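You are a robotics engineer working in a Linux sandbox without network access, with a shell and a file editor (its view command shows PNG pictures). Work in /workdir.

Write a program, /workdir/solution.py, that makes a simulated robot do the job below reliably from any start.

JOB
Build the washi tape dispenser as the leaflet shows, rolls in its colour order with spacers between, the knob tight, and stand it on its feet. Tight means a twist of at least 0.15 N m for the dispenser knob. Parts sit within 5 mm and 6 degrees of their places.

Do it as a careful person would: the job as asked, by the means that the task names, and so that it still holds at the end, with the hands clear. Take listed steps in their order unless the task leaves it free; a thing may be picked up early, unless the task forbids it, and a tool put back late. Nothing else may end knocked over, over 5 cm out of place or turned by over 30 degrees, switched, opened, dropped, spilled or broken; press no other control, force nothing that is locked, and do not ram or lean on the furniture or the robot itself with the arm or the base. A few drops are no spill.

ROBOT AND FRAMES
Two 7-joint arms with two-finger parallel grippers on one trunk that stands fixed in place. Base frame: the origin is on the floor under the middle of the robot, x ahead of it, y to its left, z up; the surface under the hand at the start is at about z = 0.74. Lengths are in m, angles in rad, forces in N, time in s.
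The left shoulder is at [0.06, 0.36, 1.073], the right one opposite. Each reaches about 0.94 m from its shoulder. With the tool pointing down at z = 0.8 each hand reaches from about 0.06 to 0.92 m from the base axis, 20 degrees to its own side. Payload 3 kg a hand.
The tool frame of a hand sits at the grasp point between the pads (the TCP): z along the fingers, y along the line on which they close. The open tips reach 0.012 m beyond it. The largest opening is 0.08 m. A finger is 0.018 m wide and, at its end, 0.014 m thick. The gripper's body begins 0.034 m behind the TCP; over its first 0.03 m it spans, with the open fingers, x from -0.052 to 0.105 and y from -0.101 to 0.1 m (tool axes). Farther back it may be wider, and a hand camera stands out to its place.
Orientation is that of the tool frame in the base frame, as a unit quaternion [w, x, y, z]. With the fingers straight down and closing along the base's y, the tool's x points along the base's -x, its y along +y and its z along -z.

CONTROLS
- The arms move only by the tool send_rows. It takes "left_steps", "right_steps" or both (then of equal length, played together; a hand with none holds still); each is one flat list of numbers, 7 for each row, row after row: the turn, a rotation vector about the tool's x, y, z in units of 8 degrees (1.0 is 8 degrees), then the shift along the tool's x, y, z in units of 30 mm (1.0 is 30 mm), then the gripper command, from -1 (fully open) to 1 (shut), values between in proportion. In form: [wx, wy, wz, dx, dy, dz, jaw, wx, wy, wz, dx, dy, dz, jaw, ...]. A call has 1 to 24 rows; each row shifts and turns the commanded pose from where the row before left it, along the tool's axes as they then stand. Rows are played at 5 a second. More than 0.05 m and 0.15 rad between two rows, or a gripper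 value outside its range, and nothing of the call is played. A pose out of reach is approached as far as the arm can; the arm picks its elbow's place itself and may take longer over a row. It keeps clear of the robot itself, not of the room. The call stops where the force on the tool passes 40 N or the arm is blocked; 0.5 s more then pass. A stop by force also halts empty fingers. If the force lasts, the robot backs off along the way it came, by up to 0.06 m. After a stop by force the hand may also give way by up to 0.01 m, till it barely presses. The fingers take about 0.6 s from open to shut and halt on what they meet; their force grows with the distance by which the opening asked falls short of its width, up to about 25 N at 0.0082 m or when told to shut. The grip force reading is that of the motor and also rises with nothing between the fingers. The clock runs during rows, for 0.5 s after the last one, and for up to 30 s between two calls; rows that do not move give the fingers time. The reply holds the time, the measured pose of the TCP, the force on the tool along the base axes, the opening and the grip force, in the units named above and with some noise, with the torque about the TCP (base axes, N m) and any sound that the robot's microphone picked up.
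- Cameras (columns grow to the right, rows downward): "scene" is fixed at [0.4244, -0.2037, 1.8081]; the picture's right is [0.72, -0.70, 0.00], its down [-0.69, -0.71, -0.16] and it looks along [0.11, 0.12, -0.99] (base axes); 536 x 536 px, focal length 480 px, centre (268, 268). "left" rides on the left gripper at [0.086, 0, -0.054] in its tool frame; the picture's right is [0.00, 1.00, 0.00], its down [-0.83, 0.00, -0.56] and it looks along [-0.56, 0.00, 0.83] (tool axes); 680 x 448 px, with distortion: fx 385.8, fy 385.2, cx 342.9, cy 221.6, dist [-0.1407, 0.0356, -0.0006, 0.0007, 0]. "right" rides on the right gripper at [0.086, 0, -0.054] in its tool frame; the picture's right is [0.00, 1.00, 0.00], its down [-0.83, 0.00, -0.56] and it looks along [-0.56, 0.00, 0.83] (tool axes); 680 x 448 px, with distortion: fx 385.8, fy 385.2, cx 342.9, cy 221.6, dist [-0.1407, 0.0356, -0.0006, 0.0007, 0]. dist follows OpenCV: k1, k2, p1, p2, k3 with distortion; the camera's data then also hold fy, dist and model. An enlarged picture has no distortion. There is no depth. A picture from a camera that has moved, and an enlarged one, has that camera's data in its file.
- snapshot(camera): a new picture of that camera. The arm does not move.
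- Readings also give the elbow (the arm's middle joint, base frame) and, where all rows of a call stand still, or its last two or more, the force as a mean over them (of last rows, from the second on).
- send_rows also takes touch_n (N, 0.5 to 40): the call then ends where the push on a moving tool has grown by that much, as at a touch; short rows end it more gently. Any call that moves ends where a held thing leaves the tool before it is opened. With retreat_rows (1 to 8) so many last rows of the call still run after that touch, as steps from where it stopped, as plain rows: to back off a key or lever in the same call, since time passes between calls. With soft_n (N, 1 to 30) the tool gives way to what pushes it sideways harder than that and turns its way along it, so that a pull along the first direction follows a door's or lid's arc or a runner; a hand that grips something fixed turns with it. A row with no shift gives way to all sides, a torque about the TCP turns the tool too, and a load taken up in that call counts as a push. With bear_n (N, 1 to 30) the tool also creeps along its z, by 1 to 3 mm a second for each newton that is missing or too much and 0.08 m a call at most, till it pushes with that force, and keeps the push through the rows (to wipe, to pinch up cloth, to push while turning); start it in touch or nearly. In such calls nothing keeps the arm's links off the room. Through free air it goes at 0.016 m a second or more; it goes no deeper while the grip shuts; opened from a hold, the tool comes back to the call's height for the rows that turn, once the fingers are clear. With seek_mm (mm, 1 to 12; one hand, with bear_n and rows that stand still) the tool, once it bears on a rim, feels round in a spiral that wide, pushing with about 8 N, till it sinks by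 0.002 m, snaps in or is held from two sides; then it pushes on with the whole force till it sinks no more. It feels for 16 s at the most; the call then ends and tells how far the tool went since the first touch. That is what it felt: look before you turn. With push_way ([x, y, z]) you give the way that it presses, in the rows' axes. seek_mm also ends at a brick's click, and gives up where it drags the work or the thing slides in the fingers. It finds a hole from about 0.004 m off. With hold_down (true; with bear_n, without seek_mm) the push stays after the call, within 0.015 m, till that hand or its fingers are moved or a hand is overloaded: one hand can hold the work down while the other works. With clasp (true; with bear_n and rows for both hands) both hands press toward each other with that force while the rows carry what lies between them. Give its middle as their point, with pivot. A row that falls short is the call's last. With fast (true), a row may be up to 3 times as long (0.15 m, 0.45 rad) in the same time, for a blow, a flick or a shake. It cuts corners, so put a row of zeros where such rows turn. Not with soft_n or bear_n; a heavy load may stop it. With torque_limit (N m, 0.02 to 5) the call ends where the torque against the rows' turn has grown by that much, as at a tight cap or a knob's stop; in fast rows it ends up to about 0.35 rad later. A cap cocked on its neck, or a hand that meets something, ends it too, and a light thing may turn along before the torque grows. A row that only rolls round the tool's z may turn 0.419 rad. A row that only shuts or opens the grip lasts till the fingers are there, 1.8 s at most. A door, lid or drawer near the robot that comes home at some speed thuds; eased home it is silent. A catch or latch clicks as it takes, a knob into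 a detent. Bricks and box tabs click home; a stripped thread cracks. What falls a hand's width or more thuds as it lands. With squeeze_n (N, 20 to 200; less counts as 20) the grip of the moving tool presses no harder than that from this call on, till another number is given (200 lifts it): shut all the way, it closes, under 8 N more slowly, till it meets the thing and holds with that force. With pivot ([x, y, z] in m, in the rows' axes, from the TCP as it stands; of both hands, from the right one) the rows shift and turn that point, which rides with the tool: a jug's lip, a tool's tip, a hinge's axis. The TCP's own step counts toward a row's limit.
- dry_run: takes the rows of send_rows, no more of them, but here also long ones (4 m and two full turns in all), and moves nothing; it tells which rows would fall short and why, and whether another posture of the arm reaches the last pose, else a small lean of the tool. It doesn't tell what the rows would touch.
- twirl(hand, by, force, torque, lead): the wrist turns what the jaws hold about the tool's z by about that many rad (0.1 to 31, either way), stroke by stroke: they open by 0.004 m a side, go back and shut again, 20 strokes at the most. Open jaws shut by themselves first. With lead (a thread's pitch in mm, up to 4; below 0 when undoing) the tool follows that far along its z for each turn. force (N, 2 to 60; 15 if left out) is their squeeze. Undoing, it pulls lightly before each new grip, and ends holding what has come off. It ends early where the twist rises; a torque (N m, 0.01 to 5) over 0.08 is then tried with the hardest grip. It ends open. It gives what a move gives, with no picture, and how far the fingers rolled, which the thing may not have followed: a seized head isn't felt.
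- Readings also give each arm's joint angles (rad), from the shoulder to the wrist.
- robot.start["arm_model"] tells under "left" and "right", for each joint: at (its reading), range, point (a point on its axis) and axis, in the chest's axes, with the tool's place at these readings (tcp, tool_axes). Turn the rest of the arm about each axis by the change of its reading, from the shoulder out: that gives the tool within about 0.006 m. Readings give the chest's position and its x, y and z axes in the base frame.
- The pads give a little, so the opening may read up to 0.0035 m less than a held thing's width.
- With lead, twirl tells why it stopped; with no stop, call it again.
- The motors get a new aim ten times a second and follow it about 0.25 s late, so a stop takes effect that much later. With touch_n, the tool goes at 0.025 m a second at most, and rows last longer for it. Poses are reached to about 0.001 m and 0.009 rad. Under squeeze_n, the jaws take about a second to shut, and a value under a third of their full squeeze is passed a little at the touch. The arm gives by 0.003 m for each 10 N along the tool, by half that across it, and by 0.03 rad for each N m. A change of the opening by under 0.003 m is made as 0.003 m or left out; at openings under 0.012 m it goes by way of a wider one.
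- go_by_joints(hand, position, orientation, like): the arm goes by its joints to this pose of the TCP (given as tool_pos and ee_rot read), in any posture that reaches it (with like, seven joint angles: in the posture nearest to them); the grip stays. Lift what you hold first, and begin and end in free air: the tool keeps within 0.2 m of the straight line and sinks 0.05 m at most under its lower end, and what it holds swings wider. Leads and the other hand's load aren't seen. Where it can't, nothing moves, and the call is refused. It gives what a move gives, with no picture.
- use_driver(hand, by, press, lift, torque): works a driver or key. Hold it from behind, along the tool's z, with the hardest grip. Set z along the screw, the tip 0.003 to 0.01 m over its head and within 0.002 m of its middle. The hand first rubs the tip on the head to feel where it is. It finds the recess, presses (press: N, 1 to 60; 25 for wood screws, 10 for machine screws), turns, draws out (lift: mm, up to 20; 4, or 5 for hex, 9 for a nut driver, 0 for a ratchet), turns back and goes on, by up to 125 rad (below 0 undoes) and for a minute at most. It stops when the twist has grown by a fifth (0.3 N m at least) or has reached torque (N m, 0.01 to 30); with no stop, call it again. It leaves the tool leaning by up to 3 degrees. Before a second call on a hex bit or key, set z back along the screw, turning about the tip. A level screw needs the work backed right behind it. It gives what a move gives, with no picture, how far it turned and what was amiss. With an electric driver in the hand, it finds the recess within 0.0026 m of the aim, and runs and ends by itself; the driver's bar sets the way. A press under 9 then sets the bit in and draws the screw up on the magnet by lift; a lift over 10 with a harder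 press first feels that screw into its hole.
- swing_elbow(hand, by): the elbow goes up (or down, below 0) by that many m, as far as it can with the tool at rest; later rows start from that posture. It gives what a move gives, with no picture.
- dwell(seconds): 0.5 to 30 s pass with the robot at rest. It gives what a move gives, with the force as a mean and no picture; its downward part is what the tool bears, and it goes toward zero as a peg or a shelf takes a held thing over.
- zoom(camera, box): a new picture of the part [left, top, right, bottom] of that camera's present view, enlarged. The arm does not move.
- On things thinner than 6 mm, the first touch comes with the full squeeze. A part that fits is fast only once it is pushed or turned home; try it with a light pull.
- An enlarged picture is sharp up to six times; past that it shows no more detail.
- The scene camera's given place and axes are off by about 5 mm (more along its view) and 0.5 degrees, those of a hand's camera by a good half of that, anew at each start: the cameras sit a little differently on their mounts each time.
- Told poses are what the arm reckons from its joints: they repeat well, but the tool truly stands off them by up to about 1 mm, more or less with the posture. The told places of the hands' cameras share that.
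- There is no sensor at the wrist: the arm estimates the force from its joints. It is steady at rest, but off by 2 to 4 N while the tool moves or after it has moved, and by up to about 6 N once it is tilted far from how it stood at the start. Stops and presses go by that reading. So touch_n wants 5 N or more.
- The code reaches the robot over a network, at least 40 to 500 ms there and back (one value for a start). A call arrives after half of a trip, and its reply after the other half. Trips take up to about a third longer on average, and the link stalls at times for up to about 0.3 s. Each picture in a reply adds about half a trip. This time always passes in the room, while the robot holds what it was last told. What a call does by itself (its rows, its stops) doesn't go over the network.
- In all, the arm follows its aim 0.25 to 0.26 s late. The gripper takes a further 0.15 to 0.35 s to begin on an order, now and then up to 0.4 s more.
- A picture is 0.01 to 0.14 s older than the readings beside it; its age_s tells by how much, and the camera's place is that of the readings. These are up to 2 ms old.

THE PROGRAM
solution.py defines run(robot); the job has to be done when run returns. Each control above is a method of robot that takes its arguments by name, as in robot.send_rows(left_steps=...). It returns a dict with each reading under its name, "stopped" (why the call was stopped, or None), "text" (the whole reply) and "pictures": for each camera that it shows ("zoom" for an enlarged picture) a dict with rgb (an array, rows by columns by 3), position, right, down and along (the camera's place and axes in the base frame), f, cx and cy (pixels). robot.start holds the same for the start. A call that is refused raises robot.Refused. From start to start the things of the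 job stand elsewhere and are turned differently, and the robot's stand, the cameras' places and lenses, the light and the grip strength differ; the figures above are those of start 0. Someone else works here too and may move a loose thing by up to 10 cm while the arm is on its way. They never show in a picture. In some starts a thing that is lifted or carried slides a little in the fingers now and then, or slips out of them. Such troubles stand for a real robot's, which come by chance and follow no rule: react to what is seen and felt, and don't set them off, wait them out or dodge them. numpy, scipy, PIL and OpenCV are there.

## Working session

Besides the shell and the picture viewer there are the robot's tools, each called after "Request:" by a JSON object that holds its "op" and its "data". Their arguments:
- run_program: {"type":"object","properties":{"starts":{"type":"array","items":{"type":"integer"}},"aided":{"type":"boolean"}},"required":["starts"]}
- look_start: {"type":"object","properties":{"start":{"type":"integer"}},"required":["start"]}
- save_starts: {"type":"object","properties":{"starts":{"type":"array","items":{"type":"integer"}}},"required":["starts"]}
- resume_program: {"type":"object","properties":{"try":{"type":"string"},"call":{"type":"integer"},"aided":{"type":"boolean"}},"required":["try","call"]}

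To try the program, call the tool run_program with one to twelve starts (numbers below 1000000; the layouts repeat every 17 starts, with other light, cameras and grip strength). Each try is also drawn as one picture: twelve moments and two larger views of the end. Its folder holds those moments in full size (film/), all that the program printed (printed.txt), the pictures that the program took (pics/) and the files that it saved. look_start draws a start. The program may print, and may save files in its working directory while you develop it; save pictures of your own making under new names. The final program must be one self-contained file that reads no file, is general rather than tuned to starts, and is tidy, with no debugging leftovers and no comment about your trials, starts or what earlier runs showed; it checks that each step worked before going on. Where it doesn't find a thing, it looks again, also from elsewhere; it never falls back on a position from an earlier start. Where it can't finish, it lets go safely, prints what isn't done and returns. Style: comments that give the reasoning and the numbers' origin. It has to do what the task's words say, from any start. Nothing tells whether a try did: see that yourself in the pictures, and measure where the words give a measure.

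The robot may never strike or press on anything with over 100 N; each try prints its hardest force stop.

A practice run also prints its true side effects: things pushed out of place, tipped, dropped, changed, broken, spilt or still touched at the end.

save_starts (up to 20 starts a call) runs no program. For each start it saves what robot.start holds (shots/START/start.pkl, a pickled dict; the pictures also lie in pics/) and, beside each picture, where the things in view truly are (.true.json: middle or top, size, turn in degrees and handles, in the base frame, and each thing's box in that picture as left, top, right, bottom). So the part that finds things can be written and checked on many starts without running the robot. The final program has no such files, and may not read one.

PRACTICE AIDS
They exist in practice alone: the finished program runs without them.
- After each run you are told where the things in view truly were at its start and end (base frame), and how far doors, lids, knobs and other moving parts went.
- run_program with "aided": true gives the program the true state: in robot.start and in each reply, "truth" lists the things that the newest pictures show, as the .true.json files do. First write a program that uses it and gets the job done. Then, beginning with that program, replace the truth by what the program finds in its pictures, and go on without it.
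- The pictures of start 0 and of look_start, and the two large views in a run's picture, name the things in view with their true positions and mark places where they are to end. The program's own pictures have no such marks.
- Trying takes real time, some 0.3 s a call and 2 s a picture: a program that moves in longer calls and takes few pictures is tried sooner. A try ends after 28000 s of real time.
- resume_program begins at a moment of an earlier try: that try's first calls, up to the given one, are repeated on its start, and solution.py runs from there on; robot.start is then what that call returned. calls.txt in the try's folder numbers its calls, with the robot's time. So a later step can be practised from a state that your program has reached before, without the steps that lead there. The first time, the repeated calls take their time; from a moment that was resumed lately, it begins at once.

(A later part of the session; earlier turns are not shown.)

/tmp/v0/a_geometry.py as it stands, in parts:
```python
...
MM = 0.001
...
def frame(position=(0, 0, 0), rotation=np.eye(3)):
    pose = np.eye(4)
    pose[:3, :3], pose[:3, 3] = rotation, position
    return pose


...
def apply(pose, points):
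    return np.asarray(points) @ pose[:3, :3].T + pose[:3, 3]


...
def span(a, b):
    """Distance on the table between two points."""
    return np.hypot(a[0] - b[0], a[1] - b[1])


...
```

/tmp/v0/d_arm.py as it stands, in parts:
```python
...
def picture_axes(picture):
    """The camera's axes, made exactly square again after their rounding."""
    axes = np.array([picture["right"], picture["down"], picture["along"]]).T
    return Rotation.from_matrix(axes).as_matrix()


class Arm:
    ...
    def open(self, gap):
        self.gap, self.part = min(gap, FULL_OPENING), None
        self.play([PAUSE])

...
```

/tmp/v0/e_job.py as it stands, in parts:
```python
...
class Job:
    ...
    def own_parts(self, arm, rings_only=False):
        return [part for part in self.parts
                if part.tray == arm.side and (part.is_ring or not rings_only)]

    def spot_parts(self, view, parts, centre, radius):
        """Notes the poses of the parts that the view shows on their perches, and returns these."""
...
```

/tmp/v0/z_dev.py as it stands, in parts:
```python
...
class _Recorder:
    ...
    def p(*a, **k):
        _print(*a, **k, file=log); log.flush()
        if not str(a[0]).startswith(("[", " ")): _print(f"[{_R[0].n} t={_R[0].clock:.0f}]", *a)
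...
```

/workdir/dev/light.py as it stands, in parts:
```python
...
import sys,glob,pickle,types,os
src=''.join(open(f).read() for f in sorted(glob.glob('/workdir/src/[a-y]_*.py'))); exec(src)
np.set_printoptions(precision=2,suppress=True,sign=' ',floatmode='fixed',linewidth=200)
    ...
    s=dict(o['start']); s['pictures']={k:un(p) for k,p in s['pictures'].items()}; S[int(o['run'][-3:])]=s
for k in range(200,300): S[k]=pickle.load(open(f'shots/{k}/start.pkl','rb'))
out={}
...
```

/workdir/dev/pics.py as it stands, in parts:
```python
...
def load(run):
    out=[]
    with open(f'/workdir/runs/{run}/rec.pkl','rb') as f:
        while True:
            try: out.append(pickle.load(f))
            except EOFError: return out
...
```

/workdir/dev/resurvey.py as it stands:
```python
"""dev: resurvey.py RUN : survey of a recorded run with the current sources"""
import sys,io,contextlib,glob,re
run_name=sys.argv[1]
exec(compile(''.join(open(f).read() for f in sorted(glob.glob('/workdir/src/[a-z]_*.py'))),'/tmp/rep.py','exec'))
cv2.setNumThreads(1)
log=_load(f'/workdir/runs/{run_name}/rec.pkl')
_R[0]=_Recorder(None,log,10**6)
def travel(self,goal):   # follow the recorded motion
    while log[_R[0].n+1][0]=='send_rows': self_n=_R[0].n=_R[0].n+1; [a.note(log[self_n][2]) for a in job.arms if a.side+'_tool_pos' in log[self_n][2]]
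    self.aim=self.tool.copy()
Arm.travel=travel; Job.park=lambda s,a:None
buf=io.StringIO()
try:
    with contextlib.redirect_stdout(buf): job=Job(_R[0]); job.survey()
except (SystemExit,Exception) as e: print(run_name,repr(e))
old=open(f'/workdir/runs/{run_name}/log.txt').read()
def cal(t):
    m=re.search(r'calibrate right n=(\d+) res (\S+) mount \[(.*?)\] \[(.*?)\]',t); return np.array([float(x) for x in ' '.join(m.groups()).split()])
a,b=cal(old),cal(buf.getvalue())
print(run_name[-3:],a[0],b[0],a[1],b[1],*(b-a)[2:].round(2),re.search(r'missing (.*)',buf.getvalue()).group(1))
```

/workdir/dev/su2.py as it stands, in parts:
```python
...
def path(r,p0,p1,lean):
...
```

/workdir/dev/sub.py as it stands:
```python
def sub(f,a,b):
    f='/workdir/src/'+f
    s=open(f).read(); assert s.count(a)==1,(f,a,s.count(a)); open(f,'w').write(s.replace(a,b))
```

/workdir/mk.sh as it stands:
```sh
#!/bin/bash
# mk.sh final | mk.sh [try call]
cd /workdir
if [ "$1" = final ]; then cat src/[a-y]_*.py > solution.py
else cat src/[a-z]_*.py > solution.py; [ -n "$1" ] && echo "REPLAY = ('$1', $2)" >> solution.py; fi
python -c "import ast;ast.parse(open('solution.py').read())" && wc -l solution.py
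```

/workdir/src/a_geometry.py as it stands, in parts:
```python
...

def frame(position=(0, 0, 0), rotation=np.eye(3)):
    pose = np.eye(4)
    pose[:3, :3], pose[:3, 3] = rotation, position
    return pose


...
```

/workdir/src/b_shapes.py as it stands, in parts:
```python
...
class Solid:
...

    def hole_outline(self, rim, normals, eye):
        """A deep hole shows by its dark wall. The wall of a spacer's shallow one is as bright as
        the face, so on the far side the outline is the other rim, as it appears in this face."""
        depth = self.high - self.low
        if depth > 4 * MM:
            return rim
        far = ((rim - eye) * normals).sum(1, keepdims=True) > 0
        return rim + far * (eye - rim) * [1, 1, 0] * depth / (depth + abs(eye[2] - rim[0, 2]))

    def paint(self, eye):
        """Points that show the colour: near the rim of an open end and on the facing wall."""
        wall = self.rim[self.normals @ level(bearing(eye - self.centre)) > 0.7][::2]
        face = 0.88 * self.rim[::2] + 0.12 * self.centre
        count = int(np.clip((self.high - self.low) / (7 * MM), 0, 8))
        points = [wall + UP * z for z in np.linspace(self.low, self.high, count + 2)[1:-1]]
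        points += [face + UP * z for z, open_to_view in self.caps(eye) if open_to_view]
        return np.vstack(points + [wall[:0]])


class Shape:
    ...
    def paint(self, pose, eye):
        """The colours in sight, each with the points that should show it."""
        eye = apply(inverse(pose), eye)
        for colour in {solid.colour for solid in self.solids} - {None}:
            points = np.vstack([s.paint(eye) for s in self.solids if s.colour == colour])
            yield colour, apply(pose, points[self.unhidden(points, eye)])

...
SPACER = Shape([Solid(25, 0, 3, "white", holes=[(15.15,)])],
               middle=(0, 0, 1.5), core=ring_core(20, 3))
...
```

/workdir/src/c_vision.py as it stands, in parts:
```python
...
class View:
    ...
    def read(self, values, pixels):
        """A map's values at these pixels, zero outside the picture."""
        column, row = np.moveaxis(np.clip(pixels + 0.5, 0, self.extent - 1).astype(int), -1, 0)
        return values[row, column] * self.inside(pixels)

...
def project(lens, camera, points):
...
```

```bash
cd /workdir; python - <<'E'
import sys; sys.path.insert(0,'dev')
from sub import sub
s=open('src/b_shapes.py').read()
old=s[s.index('    def hole_outline'):s.index('    def paint(self, eye):\n        """Points that show')]
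sub('b_shapes.py',old,'''    def hole_outline(self, rim, normals, eye):
        """A deep hole shows by its dark wall, but a spacer's shallow wall is as bright as its
        face. From as near as the fingers (0.105 m) that wall looks 9 pixels high, and the far side
        of the outline is then the lower rim. It is given where it appears in the upper face."""
        depth = self.high - self.low
        if depth > 4 * MM or np.linalg.norm(eye - self.centre) > 0.125:
            return rim
        far = ((rim - eye) * normals).sum(1, keepdims=True) > 0
        return rim + far * (eye - rim) * [1, 1, 0] * depth / (depth + abs(eye[2] - rim[0, 2]))

''')
E
awk 'length>100{print FILENAME": "FNR}' src/[a-y]*.py
export OMP_NUM_THREADS=1 OPENBLAS_NUM_THREADS=1
python dev/bore.py src 0,0,0 > /tmp/oa & python dev/bore.py src 4,0,3 > /tmp/ob; wait; cat /tmp/oa /tmp/ob
ls runs | grep -E '^0(26|31)_start[0-9]+$' | timeout 400 xargs -P 2 -n 1 python dev/resurvey.py 2>&1 | tail -45
```

```text
023_start111 143 q 0.90 was 0.86 [-1.7  0.1  0.5] [-0.3  0.1] was [-1.4, 0.1, 0.2] [-0.5, -0.1]
026_start114 70 q 0.93 was 0.73 [-1.3 -0.1  5.8] [-0.5 -0.0] was [-3.1, -0.1, 9.1] [-3.9, 0.0]
031_start140 89 q 0.69 was 0.76 [-0.7  0.0 -0.8] [-0.3  0.2] was [-0.4, 0.0, -1.1] [-0.5, 0.1]
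q [ 0.69  0.77  0.80  0.87] median [-0.31 -0.02 -0.21 -0.45 -0.06] mad [ 0.52  0.18  0.59  0.17  0.19]
023_start111 143 q 0.90 was 0.86 [-1.8  0.1  0.6] [-0.3  0.1] was [-1.4, 0.1, 0.2] [-0.5, -0.1]
026_start114 70 q 0.95 was 0.73 [-1.3 -0.1  5.9] [-0.5 -0.0] was [-3.1, -0.1, 9.1] [-3.9, 0.0]
031_start140 89 q 0.69 was 0.76 [-0.7  0.0 -0.8] [-0.4  0.2] was [-0.4, 0.0, -1.1] [-0.5, 0.1]
q [ 0.69  0.77  0.80  0.87] median [-0.32 -0.02 -0.20 -0.45 -0.07] mad [ 0.56  0.19  0.61  0.16  0.19]
114 29.0 29.0 0.011 0.011 0.0 0.0 0.0 0.0 0.0 0.0 []
113 29.0 29.0 0.018 0.018 0.0 0.0 0.0 0.0 0.0 0.0 []
115 29.0 29.0 0.022 0.022 0.0 0.0 0.0 0.0 0.0 0.0 []
116 29.0 29.0 0.031 0.031 0.0 0.0 0.0 0.0 0.0 0.0 []
117 29.0 29.0 0.016 0.016 0.0 0.0 0.0 0.0 0.0 0.0 []
118 29.0 29.0 0.02 0.02 0.0 0.0 0.0 0.0 0.0 0.0 []
119 29.0 29.0 0.024 0.024 0.0 0.0 0.0 0.0 0.0 0.0 []
120 29.0 29.0 0.018 0.018 0.0 0.0 0.0 0.0 0.0 0.0 []
121 29.0 29.0 0.019 0.019 0.0 0.0 0.0 0.0 0.0 0.0 []
122 29.0 29.0 0.017 0.017 0.0 0.0 0.0 0.0 0.0 0.0 []
123 29.0 29.0 0.016 0.016 0.0 0.0 0.0 0.0 0.0 0.0 []
124 29.0 29.0 0.014 0.014 0.0 0.0 0.0 0.0 0.0 0.0 []
137 29.0 29.0 0.024 0.024 0.0 0.0 0.0 0.0 0.0 0.0 []
138 29.0 29.0 0.015 0.015 0.0 0.0 0.0 0.0 0.0 0.0 []
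139 29.0 29.0 0.02 0.02 0.0 0.0 0.0 0.0 0.0 0.0 []
140 29.0 29.0 0.013 0.013 0.0 0.0 0.0 0.0 0.0 0.0 []
141 29.0 29.0 0.019 0.019 0.0 0.0 0.0 0.0 0.0 0.0 []
142 29.0 29.0 0.012 0.012 0.0 0.0 0.0 0.0 0.0 0.0 []
143 29.0 29.0 0.015 0.015 0.0 0.0 0.0 0.0 0.0 0.0 []
144 29.0 29.0 0.025 0.025 0.0 0.0 0.0 0.0 0.0 0.0 []
145 29.0 29.0 0.024 0.024 0.0 0.0 0.0 0.0 0.0 0.0 []
146 29.0 29.0 0.016 0.016 0.0 0.0 0.0 0.0 0.0 0.0 []
147 29.0 29.0 0.022 0.022 0.0 0.0 0.0 0.0 0.0 0.0 []
148 29.0 29.0 0.014 0.014 0.0 0.0 0.0 0.0 0.0 0.0 []
```

```bash
cd /workdir; cat > dev/first.py <<'E'
"""dev: first.py a b : which rings the start pictures of saved starts show, against the truth"""
import sys,glob,pickle,types,json
exec(''.join(open(f).read() for f in sorted(glob.glob('/workdir/src/[a-y]_*.py')))); cv2.setNumThreads(1)
for k in range(int(sys.argv[1]),int(sys.argv[2])):
    s=pickle.load(open(f'shots/{k}/start.pkl','rb')); job=Job(types.SimpleNamespace(start=s)); row=[]
    for arm in job.arms:
        T=json.load(open(f'shots/{k}/pics/000_{arm.side}.true.json')); T=T if isinstance(T,list) else T.get('things',T)
        view=arm.first_view
        rings=job.spot_parts(view,job.own_parts(arm,True),apply(view.camera,[0,0,.4]),.4)
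        key=lambda p:'spacer' if p.shape is SPACER else p.name.split()[0]
        err=[min([span(p.middle,np.array(t['centre'])) for t in T if key(p) in t['name']],default=9) for p in rings]
        n=sum(('spacer' if arm.side=='right' else 'roll') in t['name'] for t in T)
        row.append((len(rings),n,round(max(err,default=0)*1e3)))
    print(k,row,'<<<' if any(r[0]<min(4,r[1]) or r[2]>15 for r in row) else '',flush=True)
E
export OMP_NUM_THREADS=1 OPENBLAS_NUM_THREADS=1; head -c 400 shots/200/pics/000_left.true.json; echo
(timeout 450 python dev/first.py 200 250 > /tmp/fa 2>&1 & timeout 450 python dev/first.py 250 300 > /tmp/fb 2>&1; wait); cat /tmp/fa /tmp/fb | wc -l; grep -h '<<<\|Error' /tmp/fa /tmp/fb; head -5 /tmp/fa
```

```text
{"time_s": 0.0, "things": [{"name": "dispenser axle", "centre": [0.759, 0.097, 0.808], "size": [0.056, 0.089, 0.136], "yaw": -128.0, "tilt": 0, "foot_top_z": [0.74, 0.876], "box": [51, 220, 126, 325]}, {"name": "pink washi roll", "centre": [0.763, 0.364, 0.751], "size": [0.043, 0.043, 0.015], "yaw": -103.0, "tilt": 0, "foot_top_z": [0.744, 0.759], "box": [264, 241, 297, 272]}, {"name": "spacer dis
100
200 [(6, 6, 2), (3, 5, 6)] <<<
205 [(6, 6, 7), (2, 6, 1)] <<<
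206 [(3, 6, 3), (2, 5, 5)] <<<
210 [(3, 6, 2), (2, 5, 2)] <<<
222 [(6, 6, 6), (1, 6, 2)] <<<
233 [(3, 6, 5), (5, 5, 6)] <<<
239 [(6, 6, 5), (2, 5, 3)] <<<
244 [(3, 6, 4), (2, 5, 1)] <<<
261 [(6, 6, 6), (2, 5, 6)] <<<
263 [(6, 6, 4), (2, 5, 1)] <<<
271 [(6, 6, 4), (2, 6, 4)] <<<
273 [(6, 6, 8), (0, 5, 0)] <<<
274 [(6, 6, 1), (2, 6, 5)] <<<
280 [(6, 6, 6), (3, 5, 5)] <<<
291 [(6, 6, 4), (2, 5, 5)] <<<
295 [(6, 6, 1), (2, 5, 7)] <<<
200 [(6, 6, 2), (3, 5, 6)] <<<
201 [(6, 6, 3), (5, 6, 4)] 
202 [(6, 6, 2), (5, 5, 3)] 
203 [(6, 6, 8), (5, 5, 8)] 
204 [(6, 6, 8), (5, 5, 3)] 
```

```bash
cd /workdir; python - <<'E'
import cv2,pickle,numpy as np
ims=[]
for k in (273,222,205,239,244,274):
    im=pickle.load(open(f'shots/{k}/start.pkl','rb'))['pictures']['right']['rgb'][...,::-1].copy(); cv2.putText(im,str(k),(5,25),0,.8,(255,0,0),2); ims.append(cv2.resize(im,(544,358)))
cv2.imwrite('view/a.png',np.vstack([np.hstack(ims[:3]),np.hstack(ims[3:])]))
print([k%17 for k in (273,222,205,239,244,274)])
E
```

```text
[1, 1, 1, 1, 6, 2]
```

View /workdir/view/a.png

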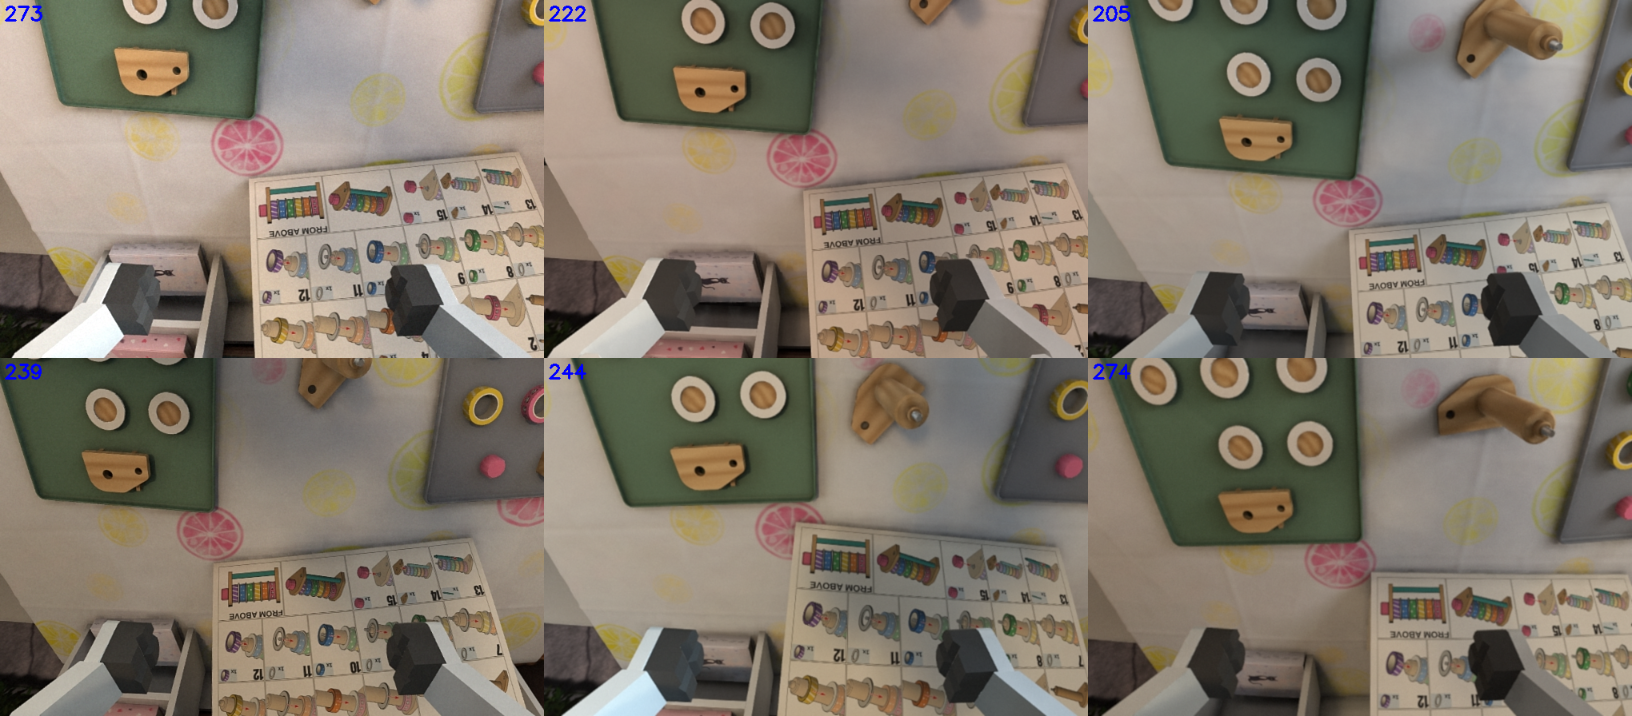

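```bash
cd /workdir; python - <<'E'
import cv2,pickle,json,numpy as np,glob
exec(''.join(open(f).read() for f in sorted(glob.glob('/workdir/src/[a-d]_*.py'))))
print([t['name'] for t in json.load(open('shots/200/pics/000_scene.true.json'))['things']])
ims=[]
for lay in range(17):
    best=None
    for k in [lay]+[k for k in range(200,300) if k%17==lay]:
        s=pickle.load(open(f'shots/{k}/start.pkl','rb'))
        L=[t for c in('scene','right','left') for t in json.load(open(f'shots/{k}/pics/000_{c}.true.json'))['things'] if 'leaflet' in t['name'] or 'sheet' in t['name']]
        if not L: continue
        c=np.array(L[0]['centre'])
        u,v=np.meshgrid(np.linspace(.24,-.24,400),np.linspace(.16,-.16,266)); P=np.stack([c[0]+v,c[1]+u,0*u+.742],-1)
        for cam in('right','left'):
            p=s['pictures'][cam]; px=project(p,frame(p['position'],picture_axes(p)),P).astype(np.float32)
            ok=(px[...,0]>0)&(px[...,0]<680)&(px[...,1]>0)&(px[...,1]<340)
            sc=ok[130:230,200:380].mean()+.3*ok.mean()
            if best is None or sc>best[0]: best=(sc,k,cv2.remap(p['rgb'][...,::-1],px[...,0],px[...,1],cv2.INTER_CUBIC))
    if best: im=best[2].copy(); cv2.putText(im,f'{lay} ({best[1]})',(5,20),0,.6,(255,0,0),2); ims.append(im)
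print(len(ims))
while len(ims)%5: ims.append(0*ims[0])
cv2.imwrite('view/a.png',np.vstack([np.hstack(ims[i:i+5]) for i in range(0,len(ims),5)]))
E
```

```text
['dispenser axle', 'pink washi roll', 'spacer disc', 'orange washi roll', 'spacer disc', 'yellow washi roll', 'spacer disc', 'green washi roll', 'spacer disc', 'blue washi roll', 'spacer disc', 'purple washi roll', 'tape rail', 'dispenser side', 'dispenser knob']
0Traceback (most recent call last):
  File "<stdin>", line 21, in <module>
    return _nx.concatenate(arrs, 0, dtype=dtype, casting=casting)
           ~~~~~~~~~~~~~~~^^^^^^^^^^^^^^^^^^^^^^^^^^^^^^^^^^^^^^^
ValueError: need at least one array to concatenate
```

```bash
cd /workdir; python - <<'E'
import cv2,pickle,json,numpy as np,glob
exec(''.join(open(f).read() for f in sorted(glob.glob('/workdir/src/[a-d]_*.py'))))
ims=[]
for lay in range(17):
    best=None
    for k in [lay]+[k for k in range(200,300) if k%17==lay]:
        s=pickle.load(open(f'shots/{k}/start.pkl','rb'))
        T={(t['name'],tuple(t['centre'])) for c in('scene','right','left') for t in json.load(open(f'shots/{k}/pics/000_{c}.true.json'))['things']}
        a=np.mean([c for n,c in T if 'roll' in n],0); b=np.mean([c for n,c in T if 'spacer' in n],0); c=(a+b)/2+[.32,0,0]
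        u,v=np.meshgrid(np.linspace(.26,-.26,400),np.linspace(.17,-.17,262)); P=np.stack([c[0]+v,c[1]+u,0*u+.742],-1)
        for cam in('right','left'):
            p=s['pictures'][cam]; px=project(p,frame(p['position'],picture_axes(p)),P).astype(np.float32)
            ok=(px[...,0]>0)&(px[...,0]<680)&(px[...,1]>0)&(px[...,1]<330)
            sc=ok[120:230,200:360].mean()+.3*ok.mean()
            if best is None or sc>best[0]: best=(sc,k,cv2.remap(p['rgb'][...,::-1],px[...,0],px[...,1],cv2.INTER_CUBIC))
    im=best[2].copy(); cv2.putText(im,f'{lay} ({best[1]})',(5,20),0,.6,(255,0,0),2); ims.append(im)
while len(ims)%5: ims.append(0*ims[0])
cv2.imwrite('view/a.png',np.vstack([np.hstack(ims[i:i+5]) for i in range(0,len(ims),5)]))
E
```

```text
(no output)
```

View /workdir/view/a.png

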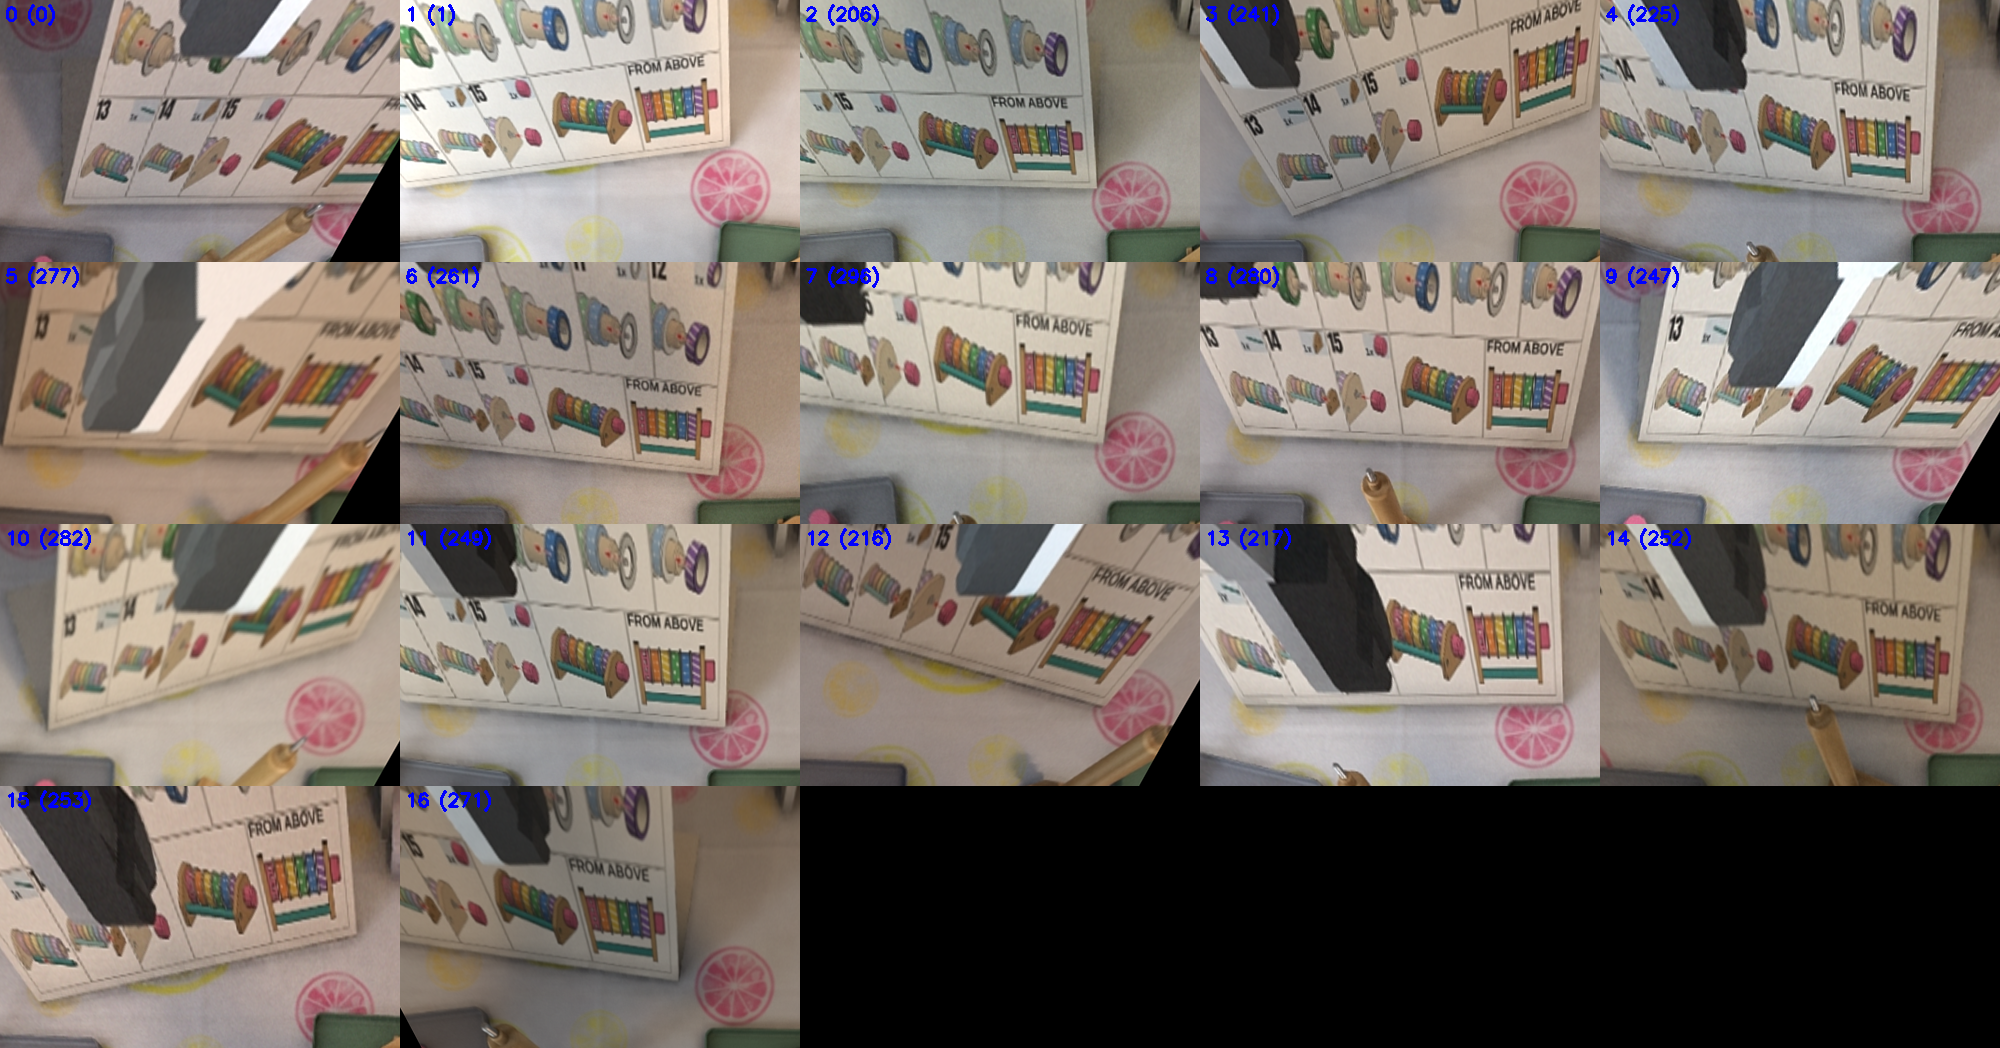

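```bash
cd /workdir; rm -rf keep/src_032; cp -r src keep/src_032; ./mk.sh
```

```text
1986 solution.py
```

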